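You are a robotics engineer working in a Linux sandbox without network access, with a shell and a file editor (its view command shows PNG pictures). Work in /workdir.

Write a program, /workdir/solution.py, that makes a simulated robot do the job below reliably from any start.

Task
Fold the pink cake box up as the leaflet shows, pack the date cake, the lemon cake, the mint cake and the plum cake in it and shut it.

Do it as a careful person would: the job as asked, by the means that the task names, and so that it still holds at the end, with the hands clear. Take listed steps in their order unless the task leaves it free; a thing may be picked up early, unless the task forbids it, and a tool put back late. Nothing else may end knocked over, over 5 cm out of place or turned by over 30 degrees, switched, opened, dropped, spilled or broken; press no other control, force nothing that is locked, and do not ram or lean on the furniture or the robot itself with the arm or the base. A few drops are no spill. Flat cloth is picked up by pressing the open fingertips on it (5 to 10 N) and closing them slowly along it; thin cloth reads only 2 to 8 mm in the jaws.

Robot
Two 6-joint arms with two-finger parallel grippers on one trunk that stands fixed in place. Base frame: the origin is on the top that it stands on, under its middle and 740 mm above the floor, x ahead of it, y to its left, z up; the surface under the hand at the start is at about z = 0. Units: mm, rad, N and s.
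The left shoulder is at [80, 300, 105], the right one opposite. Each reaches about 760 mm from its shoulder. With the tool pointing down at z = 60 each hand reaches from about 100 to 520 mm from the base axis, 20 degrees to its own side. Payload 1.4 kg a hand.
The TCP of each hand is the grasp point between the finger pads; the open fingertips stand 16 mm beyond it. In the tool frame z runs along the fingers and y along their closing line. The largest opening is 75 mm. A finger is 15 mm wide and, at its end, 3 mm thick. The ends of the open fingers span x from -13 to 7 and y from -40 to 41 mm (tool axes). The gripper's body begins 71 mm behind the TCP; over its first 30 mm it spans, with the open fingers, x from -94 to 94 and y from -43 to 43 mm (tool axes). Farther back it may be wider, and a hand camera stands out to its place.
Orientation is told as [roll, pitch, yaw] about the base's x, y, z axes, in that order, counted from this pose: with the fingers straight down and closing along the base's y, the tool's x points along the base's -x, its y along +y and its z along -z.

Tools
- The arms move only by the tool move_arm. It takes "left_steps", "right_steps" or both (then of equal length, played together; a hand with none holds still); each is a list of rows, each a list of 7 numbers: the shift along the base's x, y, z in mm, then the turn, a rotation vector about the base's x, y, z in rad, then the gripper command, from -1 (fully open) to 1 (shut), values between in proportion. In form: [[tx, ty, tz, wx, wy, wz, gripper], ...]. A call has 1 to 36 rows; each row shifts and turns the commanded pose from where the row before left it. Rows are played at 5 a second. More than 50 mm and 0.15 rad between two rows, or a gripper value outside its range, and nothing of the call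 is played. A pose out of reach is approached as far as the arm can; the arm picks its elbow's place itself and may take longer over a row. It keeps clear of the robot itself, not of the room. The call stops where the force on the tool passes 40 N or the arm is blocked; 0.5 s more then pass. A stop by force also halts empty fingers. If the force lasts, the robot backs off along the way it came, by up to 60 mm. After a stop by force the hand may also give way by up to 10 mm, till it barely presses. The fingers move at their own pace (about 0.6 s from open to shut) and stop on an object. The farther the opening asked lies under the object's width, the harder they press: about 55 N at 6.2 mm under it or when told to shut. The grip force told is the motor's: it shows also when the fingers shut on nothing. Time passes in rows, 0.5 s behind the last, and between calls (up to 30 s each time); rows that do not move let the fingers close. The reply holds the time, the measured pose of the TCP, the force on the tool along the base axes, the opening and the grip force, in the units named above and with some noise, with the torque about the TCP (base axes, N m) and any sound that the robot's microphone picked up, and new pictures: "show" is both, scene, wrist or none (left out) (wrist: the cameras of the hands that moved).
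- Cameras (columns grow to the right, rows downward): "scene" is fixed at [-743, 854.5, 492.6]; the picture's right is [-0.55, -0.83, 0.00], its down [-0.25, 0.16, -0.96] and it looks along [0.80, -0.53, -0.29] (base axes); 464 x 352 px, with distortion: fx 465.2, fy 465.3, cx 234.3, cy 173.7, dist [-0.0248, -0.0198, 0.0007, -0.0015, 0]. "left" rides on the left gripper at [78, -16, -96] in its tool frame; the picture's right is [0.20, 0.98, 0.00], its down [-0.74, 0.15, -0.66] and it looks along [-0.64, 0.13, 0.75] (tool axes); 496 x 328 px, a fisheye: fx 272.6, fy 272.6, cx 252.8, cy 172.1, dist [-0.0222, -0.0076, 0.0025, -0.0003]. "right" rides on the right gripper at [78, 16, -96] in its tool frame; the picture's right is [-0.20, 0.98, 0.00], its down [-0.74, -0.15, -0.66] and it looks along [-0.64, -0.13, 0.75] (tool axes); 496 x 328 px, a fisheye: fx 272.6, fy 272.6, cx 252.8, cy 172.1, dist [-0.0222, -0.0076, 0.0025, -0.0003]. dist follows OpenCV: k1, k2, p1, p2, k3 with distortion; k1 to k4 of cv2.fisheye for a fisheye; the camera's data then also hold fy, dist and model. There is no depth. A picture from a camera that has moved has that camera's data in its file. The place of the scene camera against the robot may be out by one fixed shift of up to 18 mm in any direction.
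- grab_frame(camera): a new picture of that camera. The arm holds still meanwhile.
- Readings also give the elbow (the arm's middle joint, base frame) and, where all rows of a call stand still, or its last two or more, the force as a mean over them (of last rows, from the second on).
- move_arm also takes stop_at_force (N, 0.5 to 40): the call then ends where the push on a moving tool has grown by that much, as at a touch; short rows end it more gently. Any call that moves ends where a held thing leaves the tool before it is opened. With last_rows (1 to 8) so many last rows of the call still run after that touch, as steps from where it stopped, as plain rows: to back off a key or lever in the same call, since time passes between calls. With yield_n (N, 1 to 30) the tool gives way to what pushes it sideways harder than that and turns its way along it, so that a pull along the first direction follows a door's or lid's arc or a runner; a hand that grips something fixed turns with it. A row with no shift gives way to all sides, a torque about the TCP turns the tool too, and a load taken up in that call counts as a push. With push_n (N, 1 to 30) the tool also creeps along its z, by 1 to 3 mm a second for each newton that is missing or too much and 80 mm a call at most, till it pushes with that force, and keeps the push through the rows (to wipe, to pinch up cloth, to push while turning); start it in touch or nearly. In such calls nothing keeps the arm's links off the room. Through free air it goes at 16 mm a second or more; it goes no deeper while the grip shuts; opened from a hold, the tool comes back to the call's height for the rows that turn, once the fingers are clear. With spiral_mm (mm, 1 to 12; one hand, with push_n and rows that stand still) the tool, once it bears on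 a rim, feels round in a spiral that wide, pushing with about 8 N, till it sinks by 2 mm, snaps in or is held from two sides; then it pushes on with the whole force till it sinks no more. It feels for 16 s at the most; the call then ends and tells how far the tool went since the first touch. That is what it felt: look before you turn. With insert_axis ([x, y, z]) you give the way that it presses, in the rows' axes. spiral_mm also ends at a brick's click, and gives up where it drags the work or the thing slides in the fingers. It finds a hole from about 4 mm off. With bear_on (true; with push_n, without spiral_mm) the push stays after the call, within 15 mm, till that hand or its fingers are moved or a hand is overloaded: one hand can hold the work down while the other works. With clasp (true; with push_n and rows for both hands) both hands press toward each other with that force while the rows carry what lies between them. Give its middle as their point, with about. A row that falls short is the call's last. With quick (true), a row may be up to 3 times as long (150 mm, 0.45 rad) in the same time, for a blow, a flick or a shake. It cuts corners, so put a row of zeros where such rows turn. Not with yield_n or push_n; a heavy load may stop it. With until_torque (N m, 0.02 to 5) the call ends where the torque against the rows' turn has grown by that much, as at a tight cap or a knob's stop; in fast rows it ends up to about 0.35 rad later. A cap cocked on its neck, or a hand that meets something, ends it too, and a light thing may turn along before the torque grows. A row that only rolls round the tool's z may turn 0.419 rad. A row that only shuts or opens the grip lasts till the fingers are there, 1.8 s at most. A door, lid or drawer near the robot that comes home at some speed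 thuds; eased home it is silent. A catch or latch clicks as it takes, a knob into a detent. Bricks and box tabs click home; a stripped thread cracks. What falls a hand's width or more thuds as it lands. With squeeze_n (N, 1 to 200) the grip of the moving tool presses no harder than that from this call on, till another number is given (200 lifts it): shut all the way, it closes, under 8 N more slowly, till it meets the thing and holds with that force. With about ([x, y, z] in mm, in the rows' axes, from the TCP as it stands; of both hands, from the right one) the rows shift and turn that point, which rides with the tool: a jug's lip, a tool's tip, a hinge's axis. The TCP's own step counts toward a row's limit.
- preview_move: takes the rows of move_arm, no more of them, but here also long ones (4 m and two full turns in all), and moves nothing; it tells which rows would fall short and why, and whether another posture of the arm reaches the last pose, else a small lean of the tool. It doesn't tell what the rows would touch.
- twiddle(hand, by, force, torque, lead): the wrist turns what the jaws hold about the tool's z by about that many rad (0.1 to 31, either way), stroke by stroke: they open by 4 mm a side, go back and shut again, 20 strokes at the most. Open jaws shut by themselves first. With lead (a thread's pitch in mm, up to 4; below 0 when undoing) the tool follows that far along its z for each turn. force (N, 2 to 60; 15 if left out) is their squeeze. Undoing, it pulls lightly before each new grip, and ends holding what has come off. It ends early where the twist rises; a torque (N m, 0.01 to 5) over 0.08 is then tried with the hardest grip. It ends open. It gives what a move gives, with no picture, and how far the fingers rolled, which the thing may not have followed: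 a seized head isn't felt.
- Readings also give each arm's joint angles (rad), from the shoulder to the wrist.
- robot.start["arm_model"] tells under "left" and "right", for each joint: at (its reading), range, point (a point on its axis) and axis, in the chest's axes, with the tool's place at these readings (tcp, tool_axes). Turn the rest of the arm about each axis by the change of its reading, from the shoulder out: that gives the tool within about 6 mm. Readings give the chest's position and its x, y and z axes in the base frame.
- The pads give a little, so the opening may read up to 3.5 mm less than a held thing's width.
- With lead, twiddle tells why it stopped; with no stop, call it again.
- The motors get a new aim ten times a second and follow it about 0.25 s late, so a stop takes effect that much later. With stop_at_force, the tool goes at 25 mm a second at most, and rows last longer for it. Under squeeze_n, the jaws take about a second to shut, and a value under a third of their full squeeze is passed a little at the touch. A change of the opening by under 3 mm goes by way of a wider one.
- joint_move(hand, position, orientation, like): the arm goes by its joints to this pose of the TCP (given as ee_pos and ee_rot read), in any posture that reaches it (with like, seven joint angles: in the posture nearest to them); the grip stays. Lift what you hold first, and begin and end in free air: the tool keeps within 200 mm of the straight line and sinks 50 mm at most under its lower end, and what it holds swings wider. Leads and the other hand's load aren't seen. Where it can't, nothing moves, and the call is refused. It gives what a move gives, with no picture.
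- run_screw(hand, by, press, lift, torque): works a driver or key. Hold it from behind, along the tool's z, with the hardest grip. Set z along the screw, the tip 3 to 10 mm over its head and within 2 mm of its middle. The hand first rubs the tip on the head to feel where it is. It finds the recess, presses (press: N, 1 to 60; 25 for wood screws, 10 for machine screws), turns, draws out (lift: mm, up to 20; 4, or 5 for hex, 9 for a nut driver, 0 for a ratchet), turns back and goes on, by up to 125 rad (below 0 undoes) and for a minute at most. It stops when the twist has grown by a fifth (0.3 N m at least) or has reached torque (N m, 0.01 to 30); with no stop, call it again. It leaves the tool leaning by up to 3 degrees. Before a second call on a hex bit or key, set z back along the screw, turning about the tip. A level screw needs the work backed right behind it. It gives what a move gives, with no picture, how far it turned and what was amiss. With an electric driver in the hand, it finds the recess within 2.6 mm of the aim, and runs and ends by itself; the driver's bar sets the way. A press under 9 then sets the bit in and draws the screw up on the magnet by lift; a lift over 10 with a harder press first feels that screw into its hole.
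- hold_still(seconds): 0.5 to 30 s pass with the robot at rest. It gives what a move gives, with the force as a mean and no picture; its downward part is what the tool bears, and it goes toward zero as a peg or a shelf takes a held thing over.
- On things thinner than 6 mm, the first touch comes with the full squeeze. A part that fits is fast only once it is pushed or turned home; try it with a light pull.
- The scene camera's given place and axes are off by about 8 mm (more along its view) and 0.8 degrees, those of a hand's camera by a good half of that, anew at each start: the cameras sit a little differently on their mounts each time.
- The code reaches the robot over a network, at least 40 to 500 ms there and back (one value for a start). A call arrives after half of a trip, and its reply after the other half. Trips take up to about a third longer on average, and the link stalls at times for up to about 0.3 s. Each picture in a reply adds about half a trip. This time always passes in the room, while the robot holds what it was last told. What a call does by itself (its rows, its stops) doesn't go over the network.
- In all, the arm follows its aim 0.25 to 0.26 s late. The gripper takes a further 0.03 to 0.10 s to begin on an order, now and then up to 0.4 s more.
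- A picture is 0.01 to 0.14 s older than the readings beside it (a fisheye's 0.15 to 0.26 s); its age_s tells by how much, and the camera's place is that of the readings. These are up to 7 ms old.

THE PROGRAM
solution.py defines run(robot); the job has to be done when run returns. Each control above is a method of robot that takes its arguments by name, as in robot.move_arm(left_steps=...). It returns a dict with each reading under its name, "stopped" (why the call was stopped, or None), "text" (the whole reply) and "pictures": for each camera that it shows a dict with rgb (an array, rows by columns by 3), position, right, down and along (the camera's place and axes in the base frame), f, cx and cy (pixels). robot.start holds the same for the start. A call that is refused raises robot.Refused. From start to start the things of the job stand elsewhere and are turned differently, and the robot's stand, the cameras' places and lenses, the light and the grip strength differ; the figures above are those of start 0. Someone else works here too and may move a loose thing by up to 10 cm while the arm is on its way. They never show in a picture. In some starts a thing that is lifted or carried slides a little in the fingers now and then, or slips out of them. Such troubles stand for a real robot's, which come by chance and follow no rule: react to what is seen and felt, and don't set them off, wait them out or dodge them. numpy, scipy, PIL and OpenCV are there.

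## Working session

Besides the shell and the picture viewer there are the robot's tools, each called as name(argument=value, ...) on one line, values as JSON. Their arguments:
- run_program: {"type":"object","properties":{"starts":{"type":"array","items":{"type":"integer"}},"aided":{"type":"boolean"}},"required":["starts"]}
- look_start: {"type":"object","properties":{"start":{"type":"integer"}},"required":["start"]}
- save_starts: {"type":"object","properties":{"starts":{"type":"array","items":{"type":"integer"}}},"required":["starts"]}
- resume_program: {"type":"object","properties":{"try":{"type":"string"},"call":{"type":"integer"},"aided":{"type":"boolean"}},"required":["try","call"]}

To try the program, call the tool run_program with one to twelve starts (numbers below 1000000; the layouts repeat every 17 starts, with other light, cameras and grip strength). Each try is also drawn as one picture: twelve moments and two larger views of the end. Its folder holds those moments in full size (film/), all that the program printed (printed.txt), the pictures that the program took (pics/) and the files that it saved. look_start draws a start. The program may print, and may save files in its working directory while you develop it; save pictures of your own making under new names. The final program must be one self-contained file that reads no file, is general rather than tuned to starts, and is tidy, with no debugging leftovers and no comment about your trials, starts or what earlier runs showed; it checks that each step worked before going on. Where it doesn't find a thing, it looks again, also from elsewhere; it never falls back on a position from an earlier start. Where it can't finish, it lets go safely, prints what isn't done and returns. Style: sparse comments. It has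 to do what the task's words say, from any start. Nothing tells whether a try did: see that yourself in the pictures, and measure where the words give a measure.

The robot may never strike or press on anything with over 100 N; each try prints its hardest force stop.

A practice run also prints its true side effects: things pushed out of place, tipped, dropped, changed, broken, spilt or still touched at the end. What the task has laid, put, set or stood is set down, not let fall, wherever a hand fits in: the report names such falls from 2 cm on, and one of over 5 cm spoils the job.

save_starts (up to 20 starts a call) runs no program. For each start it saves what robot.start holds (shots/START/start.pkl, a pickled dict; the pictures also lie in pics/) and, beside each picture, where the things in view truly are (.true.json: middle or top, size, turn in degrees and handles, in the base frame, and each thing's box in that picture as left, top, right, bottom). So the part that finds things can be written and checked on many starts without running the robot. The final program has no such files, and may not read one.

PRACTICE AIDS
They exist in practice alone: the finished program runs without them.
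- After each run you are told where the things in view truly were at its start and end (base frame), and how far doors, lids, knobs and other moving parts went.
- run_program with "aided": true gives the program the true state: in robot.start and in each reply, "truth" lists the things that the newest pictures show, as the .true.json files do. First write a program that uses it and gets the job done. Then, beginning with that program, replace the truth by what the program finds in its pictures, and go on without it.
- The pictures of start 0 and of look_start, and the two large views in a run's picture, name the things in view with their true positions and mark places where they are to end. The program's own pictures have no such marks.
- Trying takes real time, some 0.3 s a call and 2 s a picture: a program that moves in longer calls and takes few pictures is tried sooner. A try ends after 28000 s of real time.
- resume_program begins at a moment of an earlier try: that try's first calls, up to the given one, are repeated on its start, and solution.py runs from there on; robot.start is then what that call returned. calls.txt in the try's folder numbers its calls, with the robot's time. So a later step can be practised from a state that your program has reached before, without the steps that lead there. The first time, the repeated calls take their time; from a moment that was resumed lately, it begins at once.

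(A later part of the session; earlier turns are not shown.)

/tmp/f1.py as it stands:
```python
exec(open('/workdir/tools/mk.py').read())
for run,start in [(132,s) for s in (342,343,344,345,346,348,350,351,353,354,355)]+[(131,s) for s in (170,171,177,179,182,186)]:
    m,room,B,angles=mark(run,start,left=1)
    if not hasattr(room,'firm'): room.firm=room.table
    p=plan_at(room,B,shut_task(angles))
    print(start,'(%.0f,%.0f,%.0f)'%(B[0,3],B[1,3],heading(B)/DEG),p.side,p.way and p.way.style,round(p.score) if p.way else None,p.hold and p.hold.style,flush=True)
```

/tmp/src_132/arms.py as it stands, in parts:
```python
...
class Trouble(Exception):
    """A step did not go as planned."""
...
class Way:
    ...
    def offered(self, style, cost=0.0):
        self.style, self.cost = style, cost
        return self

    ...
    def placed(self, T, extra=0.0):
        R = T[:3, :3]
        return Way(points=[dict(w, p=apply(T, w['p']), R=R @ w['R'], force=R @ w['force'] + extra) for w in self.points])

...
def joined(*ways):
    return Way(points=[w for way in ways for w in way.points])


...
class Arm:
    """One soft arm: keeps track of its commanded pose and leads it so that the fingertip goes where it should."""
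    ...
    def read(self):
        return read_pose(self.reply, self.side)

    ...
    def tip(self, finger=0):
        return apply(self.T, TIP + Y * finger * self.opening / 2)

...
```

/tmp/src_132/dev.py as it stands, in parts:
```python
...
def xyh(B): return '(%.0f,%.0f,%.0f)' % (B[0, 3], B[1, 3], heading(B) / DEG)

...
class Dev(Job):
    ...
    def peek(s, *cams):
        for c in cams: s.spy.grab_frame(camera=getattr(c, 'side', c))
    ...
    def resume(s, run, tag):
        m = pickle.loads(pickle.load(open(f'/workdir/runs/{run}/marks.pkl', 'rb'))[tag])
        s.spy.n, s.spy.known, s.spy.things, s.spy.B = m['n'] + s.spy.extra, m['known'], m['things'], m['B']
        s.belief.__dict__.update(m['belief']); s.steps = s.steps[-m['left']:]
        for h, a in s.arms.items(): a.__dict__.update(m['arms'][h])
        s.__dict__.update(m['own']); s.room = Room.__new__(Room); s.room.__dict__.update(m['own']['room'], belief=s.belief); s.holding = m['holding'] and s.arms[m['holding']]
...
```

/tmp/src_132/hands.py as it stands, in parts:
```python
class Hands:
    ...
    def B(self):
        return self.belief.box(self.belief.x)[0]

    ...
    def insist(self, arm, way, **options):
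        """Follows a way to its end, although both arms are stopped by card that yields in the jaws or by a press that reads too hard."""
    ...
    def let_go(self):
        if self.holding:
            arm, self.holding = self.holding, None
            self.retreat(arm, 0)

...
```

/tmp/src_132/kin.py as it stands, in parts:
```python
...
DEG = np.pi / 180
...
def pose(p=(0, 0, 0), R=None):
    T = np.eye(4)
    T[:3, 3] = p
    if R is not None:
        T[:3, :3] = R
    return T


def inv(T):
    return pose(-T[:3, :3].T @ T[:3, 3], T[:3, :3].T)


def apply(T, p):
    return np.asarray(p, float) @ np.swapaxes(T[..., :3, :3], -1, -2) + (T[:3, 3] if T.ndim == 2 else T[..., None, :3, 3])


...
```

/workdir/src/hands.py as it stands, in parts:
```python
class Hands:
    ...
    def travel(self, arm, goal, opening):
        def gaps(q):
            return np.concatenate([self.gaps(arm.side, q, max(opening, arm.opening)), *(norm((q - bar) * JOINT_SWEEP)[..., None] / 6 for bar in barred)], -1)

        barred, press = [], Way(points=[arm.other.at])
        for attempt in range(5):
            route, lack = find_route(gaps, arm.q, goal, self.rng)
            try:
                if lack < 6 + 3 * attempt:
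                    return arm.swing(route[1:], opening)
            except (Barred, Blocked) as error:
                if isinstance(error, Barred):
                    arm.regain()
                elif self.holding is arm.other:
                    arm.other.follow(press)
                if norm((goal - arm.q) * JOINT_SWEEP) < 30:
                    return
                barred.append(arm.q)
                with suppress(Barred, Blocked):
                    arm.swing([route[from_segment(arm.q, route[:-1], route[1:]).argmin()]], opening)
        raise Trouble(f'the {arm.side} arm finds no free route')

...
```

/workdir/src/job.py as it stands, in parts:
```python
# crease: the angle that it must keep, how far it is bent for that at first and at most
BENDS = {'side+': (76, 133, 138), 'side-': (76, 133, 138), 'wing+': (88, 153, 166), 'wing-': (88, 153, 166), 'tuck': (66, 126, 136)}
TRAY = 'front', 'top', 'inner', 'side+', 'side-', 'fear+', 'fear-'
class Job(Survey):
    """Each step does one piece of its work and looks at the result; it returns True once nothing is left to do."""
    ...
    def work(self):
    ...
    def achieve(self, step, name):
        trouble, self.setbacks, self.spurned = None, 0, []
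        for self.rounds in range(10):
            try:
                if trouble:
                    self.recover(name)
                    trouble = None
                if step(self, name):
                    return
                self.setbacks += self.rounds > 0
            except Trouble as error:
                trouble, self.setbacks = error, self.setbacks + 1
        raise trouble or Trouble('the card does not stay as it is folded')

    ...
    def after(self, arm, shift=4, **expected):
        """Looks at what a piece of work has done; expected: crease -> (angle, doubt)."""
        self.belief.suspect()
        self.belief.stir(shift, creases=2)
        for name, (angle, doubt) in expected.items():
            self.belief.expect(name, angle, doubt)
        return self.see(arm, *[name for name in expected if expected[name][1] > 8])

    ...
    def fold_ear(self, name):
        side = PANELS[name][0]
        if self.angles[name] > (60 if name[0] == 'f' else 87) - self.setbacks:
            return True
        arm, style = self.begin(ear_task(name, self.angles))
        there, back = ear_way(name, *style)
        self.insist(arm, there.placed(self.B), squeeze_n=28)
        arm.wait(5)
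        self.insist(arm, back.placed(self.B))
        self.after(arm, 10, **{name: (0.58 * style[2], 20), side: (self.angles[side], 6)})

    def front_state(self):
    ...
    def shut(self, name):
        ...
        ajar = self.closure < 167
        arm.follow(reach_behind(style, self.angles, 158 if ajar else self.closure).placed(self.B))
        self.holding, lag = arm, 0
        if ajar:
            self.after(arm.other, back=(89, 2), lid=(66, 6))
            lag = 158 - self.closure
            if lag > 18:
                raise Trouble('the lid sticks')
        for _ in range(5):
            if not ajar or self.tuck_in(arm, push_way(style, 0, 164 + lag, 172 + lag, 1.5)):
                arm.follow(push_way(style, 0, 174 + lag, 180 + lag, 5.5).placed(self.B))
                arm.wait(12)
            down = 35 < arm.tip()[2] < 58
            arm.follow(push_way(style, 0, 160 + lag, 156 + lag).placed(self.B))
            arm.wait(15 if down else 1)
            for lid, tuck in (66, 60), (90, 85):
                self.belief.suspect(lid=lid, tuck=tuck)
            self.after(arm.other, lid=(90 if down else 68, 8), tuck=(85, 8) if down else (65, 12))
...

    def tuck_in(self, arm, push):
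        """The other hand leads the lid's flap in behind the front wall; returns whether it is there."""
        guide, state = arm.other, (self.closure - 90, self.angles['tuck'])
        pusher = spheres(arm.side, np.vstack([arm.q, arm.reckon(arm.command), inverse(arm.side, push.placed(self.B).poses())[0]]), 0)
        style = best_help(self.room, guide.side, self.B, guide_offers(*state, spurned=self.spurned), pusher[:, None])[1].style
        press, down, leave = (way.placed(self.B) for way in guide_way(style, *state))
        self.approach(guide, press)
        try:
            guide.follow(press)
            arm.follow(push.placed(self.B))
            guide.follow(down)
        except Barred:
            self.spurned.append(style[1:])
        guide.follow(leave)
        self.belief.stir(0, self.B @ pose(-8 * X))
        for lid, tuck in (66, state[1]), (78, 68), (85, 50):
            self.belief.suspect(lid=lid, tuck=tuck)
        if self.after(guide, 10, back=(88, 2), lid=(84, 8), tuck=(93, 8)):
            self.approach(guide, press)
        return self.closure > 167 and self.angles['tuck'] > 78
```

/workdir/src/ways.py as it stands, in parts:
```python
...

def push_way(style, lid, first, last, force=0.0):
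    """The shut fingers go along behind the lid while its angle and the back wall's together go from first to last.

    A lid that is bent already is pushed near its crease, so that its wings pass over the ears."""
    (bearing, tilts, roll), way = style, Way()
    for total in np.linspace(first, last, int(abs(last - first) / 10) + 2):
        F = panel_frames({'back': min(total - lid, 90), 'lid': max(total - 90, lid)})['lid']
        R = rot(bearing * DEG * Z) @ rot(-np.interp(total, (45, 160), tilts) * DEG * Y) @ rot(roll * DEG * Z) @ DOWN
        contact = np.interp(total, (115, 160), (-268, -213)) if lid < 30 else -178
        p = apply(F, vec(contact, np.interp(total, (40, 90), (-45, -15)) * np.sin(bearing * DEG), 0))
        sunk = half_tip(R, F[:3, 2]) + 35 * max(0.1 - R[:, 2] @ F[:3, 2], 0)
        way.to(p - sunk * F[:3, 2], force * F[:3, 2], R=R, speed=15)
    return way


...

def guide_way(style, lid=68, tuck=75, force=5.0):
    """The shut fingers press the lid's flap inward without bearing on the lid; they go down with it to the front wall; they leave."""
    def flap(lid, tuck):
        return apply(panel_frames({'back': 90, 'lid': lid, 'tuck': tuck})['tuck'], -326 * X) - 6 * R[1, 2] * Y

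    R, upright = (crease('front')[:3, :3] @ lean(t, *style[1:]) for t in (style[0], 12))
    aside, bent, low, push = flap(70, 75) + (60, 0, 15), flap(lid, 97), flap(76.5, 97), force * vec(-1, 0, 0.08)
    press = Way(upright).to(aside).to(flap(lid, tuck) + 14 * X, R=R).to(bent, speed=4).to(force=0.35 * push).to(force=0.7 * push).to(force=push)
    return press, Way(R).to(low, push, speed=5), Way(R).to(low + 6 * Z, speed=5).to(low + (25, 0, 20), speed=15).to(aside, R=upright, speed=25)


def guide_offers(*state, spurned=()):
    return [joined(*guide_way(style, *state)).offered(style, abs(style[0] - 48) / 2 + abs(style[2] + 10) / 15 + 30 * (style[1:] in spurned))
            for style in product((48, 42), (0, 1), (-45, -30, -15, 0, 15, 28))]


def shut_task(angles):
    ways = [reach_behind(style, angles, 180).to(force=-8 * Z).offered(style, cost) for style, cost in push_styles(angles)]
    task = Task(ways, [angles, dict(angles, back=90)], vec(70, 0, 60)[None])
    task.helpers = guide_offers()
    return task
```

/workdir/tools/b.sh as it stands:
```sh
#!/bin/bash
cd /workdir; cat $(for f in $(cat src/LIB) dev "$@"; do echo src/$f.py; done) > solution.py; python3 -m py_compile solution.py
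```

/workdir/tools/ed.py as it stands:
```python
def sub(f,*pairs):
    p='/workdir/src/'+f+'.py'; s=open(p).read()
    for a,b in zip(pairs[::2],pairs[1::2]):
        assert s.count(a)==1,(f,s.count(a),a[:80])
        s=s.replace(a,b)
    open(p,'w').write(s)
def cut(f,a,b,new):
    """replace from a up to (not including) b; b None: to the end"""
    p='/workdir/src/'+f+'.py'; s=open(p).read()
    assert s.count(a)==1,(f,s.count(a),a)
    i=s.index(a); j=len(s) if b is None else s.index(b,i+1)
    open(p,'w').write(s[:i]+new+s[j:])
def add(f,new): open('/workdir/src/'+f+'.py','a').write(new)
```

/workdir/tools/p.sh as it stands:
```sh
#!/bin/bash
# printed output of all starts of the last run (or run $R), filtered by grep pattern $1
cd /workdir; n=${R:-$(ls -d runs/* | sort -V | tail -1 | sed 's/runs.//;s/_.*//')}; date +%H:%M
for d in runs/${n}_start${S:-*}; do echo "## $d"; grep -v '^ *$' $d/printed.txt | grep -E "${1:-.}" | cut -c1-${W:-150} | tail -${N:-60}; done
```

```bash
cd /workdir && cat > /tmp/e3.py <<'E'
exec(open('/workdir/tools/ed.py').read())
cut('ways','def guide_offers','def shut_task','''def guide_offers(*state, spurned=()):
    """The fingers have to lean far enough for their thicker part to keep off the lid's edge."""
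    return [joined(*guide_way((t, flip, pitch), *state)).offered((t, flip, pitch), max(30 + 14 / np.cos(pitch * DEG) - t, 0) / 2.5 + 30 * ((flip, pitch) in spurned))
            for t, flip, pitch in product((44, 36, 28), (0, 1), (-56, -45, -30, -10, 15))]


''')
E
python3 /tmp/e3.py; time python3 /tmp/f1.py; cat > src/t3.py <<'E'

def main(d):
    d.resume('132_start351', 350)
    d.steps = d.steps[-1:]
    watch(d)
    d.work()
    print('END all done')
E
cat >> src/dev.py <<'E'

def watch(d):
    follow = Arm.follow
    def logged(arm, way, **o):
        follow(arm, way, **o)
        if d.spy.B is not None and traceback.extract_stack()[-2].name == 'tuck_in':
            guide = d.holding.other
            d.spy.quiet = True; d.peek(guide); d.spy.quiet = False; R = d.B[:3, :3].T
            print('   #%d' % d.spy.n, 'guide ' if arm is guide else 'pusher', xyh(d.spy.B), *['%s %.0f' % (k, d.known.get(k, 0)) + '?' * (k not in d.spy.fresh) for k in ('back', 'lid', 'tuck')], 'miss', (R @ guide.miss).round(), 'pusher', apply(inv(d.B), guide.other.tip()).round())
    Arm.follow = logged
E
tools/b.sh t3
```

```text
342 (382,115,34) right (-20, (40, 38), 50) 20 (44, 0, -56)
343 (374,-147,-59) left (-40, (70, 45), 0) 23 (44, 1, -30)
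344 (382,202,45) right (0, (40, 38), 90) 22 (28, 0, -30)
345 (376,148,17) right (20, (40, 38), 50) 23 (28, 0, -56)
346 (389,123,34) right (0, (40, 38), 90) 24 (44, 0, -45)
348 (359,122,34) right (0, (40, 38), 50) 23 (44, 0, -45)
350 (354,211,45) right (0, (40, 38), 90) 24 (36, 0, -45)
351 (423,31,20) right (0, (52, 52), 90) 21 (44, 0, -56)
353 (347,-95,-42) left (20, (40, 38), -50) 21 (44, 1, -30)
354 (375,186,50) right (-20, (52, 52), 50) 22 (36, 0, -30)
355 (401,38,28) right (-20, (40, 38), 0) 21 (44, 0, -45)
170 (405,-2,-10) None None None None
171 (413,66,24) right (0, (52, 52), 90) 25 (44, 0, -56)
177 (397,27,22) right (-20, (40, 15), 0) 21 (44, 0, -56)
179 (362,122,34) right (0, (40, 38), 50) 25 (44, 0, -45)
182 (377,162,39) right (0, (40, 38), 90) 24 (44, 0, -45)
186 (350,93,34) right (-20, (40, 38), 50) 21 (44, 0, -45)
real	0m30.065s
user	0m30.158s
sys	0m0.056s
```

resume_program(try="132_start351", call=350, aided=true)

```text
start 351: the program ran to its end; ended at 1107 s after 31 calls; force stops 0; side effects: none; picture: runs/136_start351/film.png
truly, at the start (base frame, mm): pink cake box middle [267.0, 225.0, 2.0], turned 101.0 degrees; date cake middle [712.0, 123.0, 20.0], turned 78.0 degrees; pink cake box inside top [265.0, 225.0, 3.0], turned 101.0 degrees; lemon cake middle [737.0, 210.0, 20.0], turned 74.0 degrees; mint cake middle [650.0, 235.0, 20.0], turned 78.0 degrees; plum cake middle [625.0, 149.0, 20.0], turned 66.0 degrees; pink cake box wall top middle [402.0, 251.0, 2.0], turned to -0.0 degrees (shut 90.0, open 0.0); pink cake box inner wall middle [429.0, 256.0, 2.0], turned to 0.0 degrees (shut 90.0, open 0.0); pink cake box front wall middle [375.0, 246.0, 2.0], turned to -0.0 degrees (shut 90.0, open 0.0); pink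 cake box right front ear middle [357.0, 350.0, 2.0], turned to -0.0 degrees (shut 90.0, open 0.0); pink cake box left front ear middle [397.0, 143.0, 2.0], turned to -0.0 degrees (shut 90.0, open 0.0); pink cake box right side middle [247.0, 329.0, 2.0], turned to 0.0 degrees (shut 90.0, open 0.0); cake box leaflet middle [533.0, -152.0, 133.0], turned -170.0 degrees; pink cake box left side middle [286.0, 122.0, 2.0], turned to 0.0 degrees (shut 90.0, open 0.0); pink cake box back wall middle [158.0, 205.0, 2.0], turned to -0.0 degrees (shut 90.0, open 0.0); pink cake box right back ear middle [139.0, 308.0, 2.0], turned to 0.0 degrees (shut 90.0, open 0.0)
truly, at the end (base frame, mm): pink cake box middle [420.0, 32.0, 2.0], turned 111.0 degrees; pink cake box inside top [418.0, 31.0, 3.0], turned 111.0 degrees; pink cake box back wall middle [338.0, 0.0, 26.0], turned to 87.5 degrees (shut 90.0, open 0.0); pink cake box right lid wing middle [388.0, 102.0, 29.0], turned to 91.8 degrees (shut 90.0, open 0.0); pink cake box right side middle [390.0, 108.0, 26.0], turned to 89.6 degrees (shut 90.0, open 0.0); pink cake box left back ear middle [362.0, -49.0, 26.0], turned to 90.1 degrees (shut 90.0, open 0.0); pink cake box lid middle [413.0, 29.0, 48.0], turned to 93.6 degrees (shut 90.0, open 0.0); pink cake box wall top middle [498.0, 62.0, 50.0], turned to 90.9 degrees (shut 90.0, open 0.0); pink cake box lid flap middle [490.0, 59.0, 27.0], turned to 86.1 degrees (shut 90.0, open 0.0); pink cake box inner wall middle [494.0, 61.0, 26.0], turned to 88.3 degrees (shut 90.0, open 0.0); pink cake box front wall middle [501.0, 63.0, 26.0], turned to 89.4 degrees (shut 90.0, open 0.0); pink cake box left lid wing middle [444.0, -42.0, 29.0], turned to 89.5 degrees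 (shut 90.0, open 0.0); pink cake box left side middle [449.0, -44.0, 26.0], turned to 89.6 degrees (shut 90.0, open 0.0); pink cake box left front ear middle [517.0, 13.0, 26.0], turned to 89.6 degrees (shut 90.0, open 0.0); cake box leaflet middle [533.0, -154.0, 133.0], turned -169.0 degrees; cake board middle [681.0, 179.0, 5.0], turned 74.0 degrees
truly, parts that move: pink cake box wall top turns from 90 (shut) to 0 (open) degrees: -0 at the start, -0 to 90.9 on the way, 90.9 at the end; pink cake box inner wall turns from 90 (shut) to 0 (open) degrees: 0 at the start, 0 to 88.3 on the way, 88.3 at the end; pink cake box front wall turns from 90 (shut) to 0 (open) degrees: -0 at the start, -0 to 89.4 on the way, 89.4 at the end; pink cake box right front ear turns from 90 (shut) to 0 (open) degrees: -0 at the start, -0 to 89.6 on the way, 89.6 at the end; pink cake box left front ear turns from 90 (shut) to 0 (open) degrees: -0 at the start, -0 to 89.6 on the way, 89.6 at the end; pink cake box right side turns from 90 (shut) to 0 (open) degrees: 0 at the start, 0 to 89.6 on the way, 89.6 at the end; pink cake box left side turns from 90 (shut) to 0 (open) degrees: 0 at the start, 0 to 89.6 on the way, 89.6 at the end; pink cake box back wall turns from 90 (shut) to 0 (open) degrees: -0 at the start, -0 to 90.6 on the way, 87.5 at the end
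```

```bash
cd /workdir; R=136 S=351 N=200 W=170 tools/p.sh
```

```text
17:32
## runs/136_start351
  plan logged 0s (423,31,20) right 0 (52, 52) 90 21 (44, 0, -56)
   #354 see r 0.72 h0.5 (425,33,21) d(-1,-1,-0.4)
   #356 see l 0.77 h0.3 (425,32,21) d(-1,-0,-0.0)
   #359 guide  (424,32,21) back 85 lid 73 tuck 119 miss [-7. -1.  5.] pusher [-11.   2.  87.]
   #361 pusher (425,33,21) back 90 lid 69 tuck 135 miss [-6. -1.  3.] pusher [-3.  1. 86.]
   #363 guide  (421,32,21) back 86 lid 83 tuck 126 miss [-10.   0.   5.] pusher [-5.  1. 71.]
   #365 guide  (421,32,21) back 87 lid 85 tuck 91 miss [-2. -1.  2.] pusher [-5.  1. 68.]
   #366 see l 0.65 h1.4 (421,32,21) d(-4,-3,0.3)
   #368 see l 0.81 h0.2 (421,32,21) d(-1,-2,0.3)
   #374 see l 0.58 h1.9 (420,32,21) d(-1,-2,0.3)
   #376 see l 0.77 h0.3 (420,32,21) d(-3,1,0.3) tuck 86(-12~3)
   #381 see l 0.85 h0.4 (420,32,21) d(-0,0,0.7) lid 94(+1~1) tuck 86(-12~3)
DONE shut lid #381 t1106 cpu6 {'tuck': 86, 'lid': 94, 'wing-': 90, 'wing+': 92, 'back': 88, 'bear+': 90, 'bear-': 90}
END all done
```

```bash
cd /workdir && cat src/main.py; cat > /tmp/e4.py <<'E'
exec(open('/workdir/tools/ed.py').read())
sub('job',"""        self.insist(arm, back.placed(self.B))
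        self.after(arm, 10, **expected)""","""        self.insist(arm, back.placed(self.B))
        self.let_go()
        self.after(arm, 10, **expected)""",
"pose(-8 * X)","pose(-4 * X)","'tuck': (66, 126, 136)","'tuck': (68, 126, 136)",
"guide_way(style, *state))","guide_way(style, *state, force))","def tuck_in(self, arm, push):","def tuck_in(self, arm, push, force):",
"for _ in range(5):\n            if not ajar or self.tuck_in(arm, push_way(style, 0, 164 + lag, 172 + lag, 1.5)):","for force in 4, 5.5, 3, 7, 5:\n            if not ajar or self.tuck_in(arm, push_way(style, 0, 164 + lag, 172 + lag, 1.5), force):")
sub('ways',"force=5.0","force=0.0")
sub('hands',"for attempt in range(5):\n            plan = plan_at","for attempt in range(5 if task.ways else 0):\n            plan = plan_at")
E
python3 /tmp/e4.py; cat > src/t3.py <<'E'

def main(d):
    d.resume('132_start351', 350)
    d.steps = d.steps[-1:]
    watch(d)
    real, calls = Job.tuck_in, []
    def tuck(s, arm, push, force):
        calls.append(1)
        if len(calls) == 2: raise Trouble('test')
        return real(s, arm, push, -2.0 if len(calls) == 1 else force)
    Job.tuck_in = tuck
    d.limit = 1250
    d.work()
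    print('END all done')
E
tools/b.sh t3
```

```text
def run(robot):
    job = Job(robot)
    try:
        job.survey()
        job.work()
    except (Trouble, robot.Refused) as trouble:
        if job.room:
            job.withdraw()
        print(f"Not done: {', '.join(dict.fromkeys(what for what, _, _ in job.steps))} ({trouble}).")
```

resume_program(try="132_start351", call=350, aided=true)

```text
start 351: the program ran to its end; ended at 1150 s after 57 calls; force stops 0; side effects: none; picture: runs/137_start351/film.png
truly, at the start (base frame, mm): pink cake box middle [267.0, 225.0, 2.0], turned 101.0 degrees; date cake middle [712.0, 123.0, 20.0], turned 78.0 degrees; pink cake box inside top [265.0, 225.0, 3.0], turned 101.0 degrees; lemon cake middle [737.0, 210.0, 20.0], turned 74.0 degrees; mint cake middle [650.0, 235.0, 20.0], turned 78.0 degrees; plum cake middle [625.0, 149.0, 20.0], turned 66.0 degrees; pink cake box wall top middle [402.0, 251.0, 2.0], turned to -0.0 degrees (shut 90.0, open 0.0); pink cake box inner wall middle [429.0, 256.0, 2.0], turned to 0.0 degrees (shut 90.0, open 0.0); pink cake box front wall middle [375.0, 246.0, 2.0], turned to -0.0 degrees (shut 90.0, open 0.0); pink cake box right front ear middle [357.0, 350.0, 2.0], turned to -0.0 degrees (shut 90.0, open 0.0); pink cake box left front ear middle [397.0, 143.0, 2.0], turned to -0.0 degrees (shut 90.0, open 0.0); pink cake box right side middle [247.0, 329.0, 2.0], turned to 0.0 degrees (shut 90.0, open 0.0); cake box leaflet middle [533.0, -152.0, 133.0], turned -170.0 degrees; pink cake box left side middle [286.0, 122.0, 2.0], turned to 0.0 degrees (shut 90.0, open 0.0); pink cake box back wall middle [158.0, 205.0, 2.0], turned to -0.0 degrees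 (shut 90.0, open 0.0); pink cake box right back ear middle [139.0, 308.0, 2.0], turned to 0.0 degrees (shut 90.0, open 0.0)
truly, at the end (base frame, mm): pink cake box middle [458.0, 43.0, 2.0], turned 114.0 degrees; pink cake box back wall middle [378.0, 7.0, 26.0], turned to 87.3 degrees (shut 90.0, open 0.0); pink cake box right lid wing middle [423.0, 111.0, 33.0], turned to 92.1 degrees (shut 90.0, open 0.0); pink cake box right side middle [424.0, 118.0, 26.0], turned to 89.4 degrees (shut 90.0, open 0.0); pink cake box lid middle [452.0, 40.0, 51.0], turned to 91.6 degrees (shut 90.0, open 0.0); pink cake box wall top middle [534.0, 78.0, 50.0], turned to 90.8 degrees (shut 90.0, open 0.0); pink cake box lid flap middle [527.0, 74.0, 33.0], turned to 87.8 degrees (shut 90.0, open 0.0); pink cake box inner wall middle [531.0, 76.0, 26.0], turned to 88.4 degrees (shut 90.0, open 0.0); pink cake box front wall middle [537.0, 79.0, 26.0], turned to 89.4 degrees (shut 90.0, open 0.0); pink cake box left side middle [492.0, -31.0, 26.0], turned to 89.4 degrees (shut 90.0, open 0.0); cake box leaflet middle [533.0, -154.0, 133.0], turned -169.0 degrees; cake board middle [681.0, 179.0, 5.0], turned 74.0 degrees
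truly, parts that move: pink cake box wall top turns from 90 (shut) to 0 (open) degrees: -0 at the start, -0 to 90.9 on the way, 90.8 at the end; pink cake box inner wall turns from 90 (shut) to 0 (open) degrees: 0 at the start, 0 to 88.4 on the way, 88.4 at the end; pink cake box front wall turns from 90 (shut) to 0 (open) degrees: -0 at the start, -0 to 89.4 on the way, 89.4 at the end; pink cake box right front ear turns from 90 (shut) to 0 (open) degrees: -0 at the start, -0 to 89.6 on the way, 89.6 at the end; pink cake box left front ear turns from 90 (shut) to 0 (open) degrees: -0 at the start, -0 to 89.6 on the way, 89.6 at the end; pink cake box right side turns from 90 (shut) to 0 (open) degrees: 0 at the start, 0 to 89.4 on the way, 89.4 at the end; pink cake box left side turns from 90 (shut) to 0 (open) degrees: 0 at the start, 0 to 89.4 on the way, 89.4 at the end; pink cake box back wall turns from 90 (shut) to 0 (open) degrees: -0 at the start, -0 to 90.6 on the way, 87.3 at the end
```

```bash
cd /workdir; R=137 S=351 N=200 W=170 tools/p.sh
```

```text
17:36
## runs/137_start351
  plan logged 0s (423,31,20) right 0 (52, 52) 90 21 (44, 0, -56)
   #354 see r 0.72 h0.4 (425,33,21) d(-2,-1,-0.5)
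   #356 see l 0.77 h0.3 (425,32,21) d(-1,1,-0.1)
   #359 guide  (425,32,21) back 89 lid 67 tuck 86 miss [11. -2.  2.] pusher [-9.  1. 90.]
   #361 pusher (425,32,21) back 91 lid 83 tuck 57 miss [11. -2.  2.] pusher [-6. -0. 64.]
   #363 guide  (425,32,21) back 91 lid 83 tuck 57 miss [12.  1.  6.] pusher [-6. -0. 63.]
   #365 guide  (425,32,21) back 90 lid 84 tuck 54 miss [-2. -1.  2.] pusher [-6. -1. 63.]
   #366 see l 0.45 h4.2 (425,32,21) d(-5,1,-0.1) tuck 54(+39~8)
   #368 see l 0.80 h0.2 (425,32,21) d(-1,-1,0.0)
   #372 see l 0.69 h0.3 (425,32,21) d(-3,-2,0.4) tuck 56(+3~1)
  TROUBLE #372 test ['shut', 'tuck']
   #377 see l 0.75 h3.0 (424,32,21) d(1,-2,-0.1) back 51(+10~8) lid 50(-10~12) tuck 56(+2~12)
   #379 see l 0.74 h0.2 (424,32,21) d(-1,-1,-0.4) back 51(+2~1) lid 50(-1~1) tuck 56(+1~1)
  plan logged 0s (424,31,21) right 0 (70, 45) 50 21 (44, 0, -56)
   #383 see r 0.86 h0.3 (424,32,21) d(-3,-2,-1.1)
   #385 see l 0.76 h0.3 (425,32,21) d(-3,-3,0.1)
   #387 guide  (424,32,21) back 85 lid 73 tuck 124 miss [-10.  -2.  -4.] pusher [-49.   1.  69.]
   #389 pusher (433,34,23) back 90 lid 69 tuck 132 miss [-0. -1. -6.] pusher [-33.  -2.  70.]
   #391 guide  (435,35,24) back 90 lid 79 tuck 122 miss [ 7.  0. -3.] pusher [-26.  -3.  63.]
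   #393 guide  (442,37,24) back 90 lid 84 tuck 95 miss [-5. -2. -5.] pusher [-16.  -3.  59.]
   #394 see l 0.36 h4.2 (442,37,24) d(-25,-1,-2.9)
   #396 see l 0.77 h0.2 (442,37,24) d(0,-2,-0.6)
   #402 see l 0.75 h0.9 (458,43,24) d(-0,0,-0.3)
   #407 see l 0.84 h0.4 (458,43,24) d(-1,0,0.4) lid 92(+4~2)
DONE shut lid #407 t1149 cpu13 {'tuck': 88, 'lid': 92, 'wing-': 90, 'wing+': 92, 'back': 87, 'bear+': 89, 'bear-': 90}
END all done
```

```bash
cd /workdir && cat > /tmp/e5.py <<'E'
exec(open('/workdir/tools/ed.py').read())
sub('main',"except (Trouble, robot.Refused) as trouble:","except Exception as trouble:")
sub('job',"except Trouble as error:\n                trouble, self.setbacks","except (Trouble, ValueError) as error:\n                trouble, self.setbacks")
E
python3 /tmp/e5.py; tools/b.sh t1; python3 tools/unused.py; cp -r src /tmp/src_138
```

```text
unused ['_', '__getattr__', '__getitem__', 'glob', 'os', 'resume', 'stepwise', 'watch']
undefined set()
fold_back {'name'}
shut {'name'}
note {'s'}
2686 lines, longest 416 over 150: 36
```

run_program(starts=[341,347,349,352,356,357,362,368,370,371,372,374])

```text
start 341: the program ran to its end; ended at 1226 s after 457 calls; force stops 0; side effects: none; picture: runs/138_start341/film.png
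truly, at the start (base frame, mm): pink cake box middle [316.0, 192.0, 2.0], turned 103.0 degrees; date cake middle [674.0, 112.0, 20.0], turned 104.0 degrees; pink cake box inside top [314.0, 192.0, 3.0], turned 103.0 degrees; lemon cake middle [659.0, 201.0, 20.0], turned 100.0 degrees; mint cake middle [570.0, 185.0, 20.0], turned 104.0 degrees; plum cake middle [585.0, 97.0, 20.0], turned 92.0 degrees; pink cake box right front ear middle [402.0, 320.0, 2.0], turned to -0.0 degrees (shut 90.0, open 0.0); pink cake box front wall middle [424.0, 217.0, 2.0], turned to -0.0 degrees (shut 90.0, open 0.0); pink cake box wall top middle [451.0, 223.0, 2.0], turned to -0.0 degrees (shut 90.0, open 0.0); pink cake box inner wall middle [477.0, 230.0, 2.0], turned to 0.0 degrees (shut 90.0, open 0.0); pink cake box right side middle [292.0, 295.0, 2.0], turned to 0.0 degrees (shut 90.0, open 0.0); pink cake box left front ear middle [449.0, 115.0, 2.0], turned to -0.0 degrees (shut 90.0, open 0.0); pink cake box right back ear middle [185.0, 270.0, 2.0], turned to 0.0 degrees (shut 90.0, open 0.0); pink cake box left side middle [340.0, 89.0, 2.0], turned to 0.0 degrees (shut 90.0, open 0.0); cake box leaflet middle [601.0, -169.0, 133.0], turned 166.0 degrees; pink cake box back wall middle [208.0, 167.0, 2.0], turned to -0.0 degrees (shut 90.0, open 0.0)
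truly, at the end (base frame, mm): pink cake box middle [395.0, 80.0, 2.0], turned 120.0 degrees; pink cake box inside top [393.0, 79.0, 3.0], turned 120.0 degrees; pink cake box back wall middle [319.0, 36.0, 26.0], turned to 88.1 degrees (shut 90.0, open 0.0); pink cake box right back ear middle [295.0, 86.0, 26.0], turned to 89.8 degrees (shut 90.0, open 0.0); pink cake box right side middle [354.0, 151.0, 26.0], turned to 89.6 degrees (shut 90.0, open 0.0); pink cake box right lid wing middle [354.0, 142.0, 28.0], turned to 98.4 degrees (shut 90.0, open 0.0); pink cake box wall top middle [467.0, 122.0, 50.0], turned to 89.4 degrees (shut 90.0, open 0.0); pink cake box lid middle [389.0, 77.0, 46.0], turned to 94.1 degrees (shut 90.0, open 0.0); pink cake box inner wall middle [464.0, 120.0, 26.0], turned to 89.8 degrees (shut 90.0, open 0.0); pink cake box front wall middle [470.0, 124.0, 26.0], turned to 89.4 degrees (shut 90.0, open 0.0); pink cake box left side middle [436.0, 9.0, 26.0], turned to 89.6 degrees (shut 90.0, open 0.0); cake board middle [622.0, 149.0, 5.0], turned 100.0 degrees; cake box leaflet middle [601.0, -169.0, 133.0], turned 166.0 degrees; tea chest lid middle [275.0, -46.0, -282.0], turned to 104.0 degrees (shut 0.0, open 104.0)
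truly, parts that move: pink cake box right front ear turns from 90 (shut) to 0 (open) degrees: -0 at the start, -0 to 125.3 on the way, 89.6 at the end; pink cake box front wall turns from 90 (shut) to 0 (open) degrees: -0 at the start, -0 to 91.1 on the way, 89.4 at the end; pink cake box wall top turns from 90 (shut) to 0 (open) degrees: -0 at the start, -0 to 98.1 on the way, 89.4 at the end; pink cake box inner wall turns from 90 (shut) to 0 (open) degrees: 0 at the start, -0.7 to 107.1 on the way, 89.8 at the end; pink cake box right side turns from 90 (shut) to 0 (open) degrees: 0 at the start, 0 to 134.1 on the way, 89.6 at the end; pink cake box left front ear turns from 90 (shut) to 0 (open) degrees: -0 at the start, -1.4 to 124.5 on the way, 89.6 at the end; pink cake box right back ear turns from 90 (shut) to 0 (open) degrees: 0 at the start, -0.1 to 162.4 on the way, 89.8 at the end; pink cake box left side turns from 90 (shut) to 0 (open) degrees: 0 at the start, 0 to 135 on the way, 89.6 at the end

start 347: the program ran to its end; ended at 1280 s after 461 calls; force stops 0; side effects: none; picture: runs/138_start347/film.png
truly, at the start (base frame, mm): pink cake box middle [223.0, 171.0, 2.0], turned 86.0 degrees; date cake middle [605.0, 178.0, 20.0], turned -116.0 degrees; lemon cake middle [560.0, 101.0, 20.0], turned -120.0 degrees; mint cake middle [637.0, 55.0, 20.0], turned -116.0 degrees; plum cake middle [683.0, 133.0, 20.0], turned -128.0 degrees; pink cake box right front ear middle [344.0, 268.0, 2.0], turned to -0.0 degrees (shut 90.0, open 0.0); pink cake box inner wall middle [388.0, 158.0, 2.0], turned to 0.0 degrees (shut 90.0, open 0.0); pink cake box wall top middle [361.0, 160.0, 2.0], turned to -0.0 degrees (shut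 90.0, open 0.0); pink cake box front wall middle [334.0, 162.0, 2.0], turned to -0.0 degrees (shut 90.0, open 0.0); pink cake box right side middle [232.0, 276.0, 2.0], turned to 0.0 degrees (shut 90.0, open 0.0); pink cake box left front ear middle [327.0, 57.0, 2.0], turned to -0.0 degrees (shut 90.0, open 0.0); cake box leaflet middle [639.0, -145.0, 133.0], turned -179.0 degrees; pink cake box right back ear middle [122.0, 285.0, 2.0], turned to 0.0 degrees (shut 90.0, open 0.0); cake board middle [621.0, 117.0, 5.0], turned -120.0 degrees; pink cake box left side middle [215.0, 66.0, 2.0], turned to 0.0 degrees (shut 90.0, open 0.0); pink cake box back wall middle [113.0, 180.0, 2.0], turned to -0.0 degrees (shut 90.0, open 0.0)
truly, at the end (base frame, mm): pink cake box middle [389.0, 49.0, 2.0], turned 113.0 degrees; pink cake box back wall middle [308.0, 14.0, 26.0], turned to 87.2 degrees (shut 90.0, open 0.0); pink cake box right back ear middle [290.0, 66.0, 26.0], turned to 89.4 degrees (shut 90.0, open 0.0); pink cake box right side middle [357.0, 124.0, 26.0], turned to 89.4 degrees (shut 90.0, open 0.0); pink cake box right lid wing middle [355.0, 118.0, 33.0], turned to 90.8 degrees (shut 90.0, open 0.0); pink cake box lid middle [382.0, 46.0, 52.0], turned to 91.3 degrees (shut 90.0, open 0.0); pink cake box wall top middle [465.0, 81.0, 50.0], turned to 89.9 degrees (shut 90.0, open 0.0); pink cake box lid flap middle [458.0, 78.0, 34.0], turned to 88.1 degrees (shut 90.0, open 0.0); pink cake box inner wall middle [462.0, 80.0, 26.0], turned to 89.3 degrees (shut 90.0, open 0.0); pink cake box front wall middle [469.0, 83.0, 26.0], turned to 89.4 degrees (shut 90.0, open 0.0); pink cake box left lid wing middle [415.0, -23.0, 33.0], turned to 91.0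 degrees (shut 90.0, open 0.0); pink cake box left side middle [421.0, -27.0, 26.0], turned to 89.4 degrees (shut 90.0, open 0.0); cake board middle [621.0, 117.0, 5.0], turned -120.0 degrees; cake box leaflet middle [639.0, -145.0, 133.0], turned -179.0 degrees
truly, parts that move: pink cake box right front ear turns from 90 (shut) to 0 (open) degrees: -0 at the start, -1.1 to 124.4 on the way, 89.6 at the end; pink cake box inner wall turns from 90 (shut) to 0 (open) degrees: 0 at the start, -0.7 to 106.8 on the way, 89.3 at the end; pink cake box wall top turns from 90 (shut) to 0 (open) degrees: -0 at the start, -0 to 98.3 on the way, 89.9 at the end; pink cake box front wall turns from 90 (shut) to 0 (open) degrees: -0 at the start, -8.7 to 90.5 on the way, 89.4 at the end; pink cake box right side turns from 90 (shut) to 0 (open) degrees: 0 at the start, 0 to 134.8 on the way, 89.4 at the end; pink cake box left front ear turns from 90 (shut) to 0 (open) degrees: -0 at the start, -3.7 to 125.7 on the way, 89.6 at the end; pink cake box right back ear turns from 90 (shut) to 0 (open) degrees: 0 at the start, -1.1 to 161.7 on the way, 89.4 at the end; pink cake box left side turns from 90 (shut) to 0 (open) degrees: 0 at the start, 0 to 136.3 on the way, 89.4 at the end

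start 349: the program ran to its end; ended at 1601 s after 548 calls; force stops 0; side effects: none; picture: runs/138_start349/film.png
truly, at the start (base frame, mm): pink cake box middle [318.0, 141.0, 2.0], turned 95.0 degrees; date cake middle [647.0, 58.0, 20.0], turned 87.0 degrees; pink cake box inside top [316.0, 141.0, 3.0], turned 95.0 degrees; lemon cake middle [659.0, 147.0, 20.0], turned 83.0 degrees; mint cake middle [569.0, 159.0, 20.0], turned 87.0 degrees; plum cake middle [558.0, 69.0, 20.0], turned 75.0 degrees; pink cake box right front ear middle [421.0, 255.0, 2.0], turned to -0.0 degrees (shut 90.0, open 0.0); pink cake box right side middle [309.0, 246.0, 2.0], turned to 0.0 degrees (shut 90.0, open 0.0); pink cake box front wall middle [428.0, 150.0, 2.0], turned to -0.0 degrees (shut 90.0, open 0.0); pink cake box wall top middle [456.0, 152.0, 2.0], turned to -0.0 degrees (shut 90.0, open 0.0); cake box leaflet middle [535.0, -162.0, 133.0], turned 174.0 degrees; pink cake box inner wall middle [483.0, 154.0, 2.0], turned to 0.0 degrees (shut 90.0, open 0.0); pink cake box right back ear middle [200.0, 237.0, 2.0], turned to 0.0 degrees (shut 90.0, open 0.0); pink cake box back wall middle [208.0, 132.0, 2.0], turned to -0.0 degrees (shut 90.0, open 0.0); pink cake box left front ear middle [439.0, 45.0, 2.0], turned to -0.0 degrees (shut 90.0, open 0.0); pink cake box left side middle [327.0, 36.0, 2.0], turned to 0.0 degrees (shut 90.0, open 0.0)
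truly, at the end (base frame, mm): pink cake box middle [367.0, 108.0, 2.0], turned 122.0 degrees; pink cake box inside top [366.0, 107.0, 3.0], turned 122.0 degrees; pink cake box back wall middle [293.0, 61.0, 26.0], turned to 87.6 degrees (shut 90.0, open 0.0); pink cake box wall top middle [438.0, 153.0, 49.0], turned to 92.2 degrees (shut 90.0, open 0.0); pink cake box right side middle [323.0, 177.0, 26.0], turned to 89.6 degrees (shut 90.0, open 0.0); pink cake box right lid wing middle [323.0, 169.0, 28.0], turned to 96.7 degrees (shut 90.0, open 0.0); pink cake box right back ear middle [267.0, 109.0, 26.0], turned to 89.4 degrees (shut 90.0, open 0.0); pink cake box inner wall middle [434.0, 151.0, 26.0], turned to 87.0 degrees (shut 90.0, open 0.0); pink cake box front wall middle [440.0, 154.0, 26.0], turned to 89.4 degrees (shut 90.0, open 0.0); pink cake box lid middle [361.0, 104.0, 46.0], turned to 94.7 degrees (shut 90.0, open 0.0); pink cake box left side middle [411.0, 39.0, 26.0], turned to 89.6 degrees (shut 90.0, open 0.0); cake board middle [608.0, 108.0, 5.0], turned 83.0 degrees; cake box leaflet middle [537.0, -165.0, 133.0], turned 174.0 degrees
truly, parts that move: pink cake box right front ear turns from 90 (shut) to 0 (open) degrees: -0 at the start, -7.6 to 124.5 on the way, 89.6 at the end; pink cake box right side turns from 90 (shut) to 0 (open) degrees: 0 at the start, 0 to 138.2 on the way, 89.6 at the end; pink cake box front wall turns from 90 (shut) to 0 (open) degrees: -0 at the start, -0.1 to 90.5 on the way, 89.4 at the end; pink cake box wall top turns from 90 (shut) to 0 (open) degrees: -0 at the start, -0 to 97.9 on the way, 92.2 at the end; pink cake box inner wall turns from 90 (shut) to 0 (open) degrees: 0 at the start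, -0.8 to 111.1 on the way, 87 at the end; pink cake box right back ear turns from 90 (shut) to 0 (open) degrees: 0 at the start, -7.6 to 162.8 on the way, 89.4 at the end; pink cake box back wall turns from 90 (shut) to 0 (open) degrees: -0 at the start, -0.9 to 90.6 on the way, 87.6 at the end; pink cake box left front ear turns from 90 (shut) to 0 (open) degrees: -0 at the start, -38.9 to 124.8 on the way, 89.6 at the end

start 352: the program ran to its end; ended at 1239 s after 420 calls; force stops 0; side effects: none; picture: runs/138_start352/film.png
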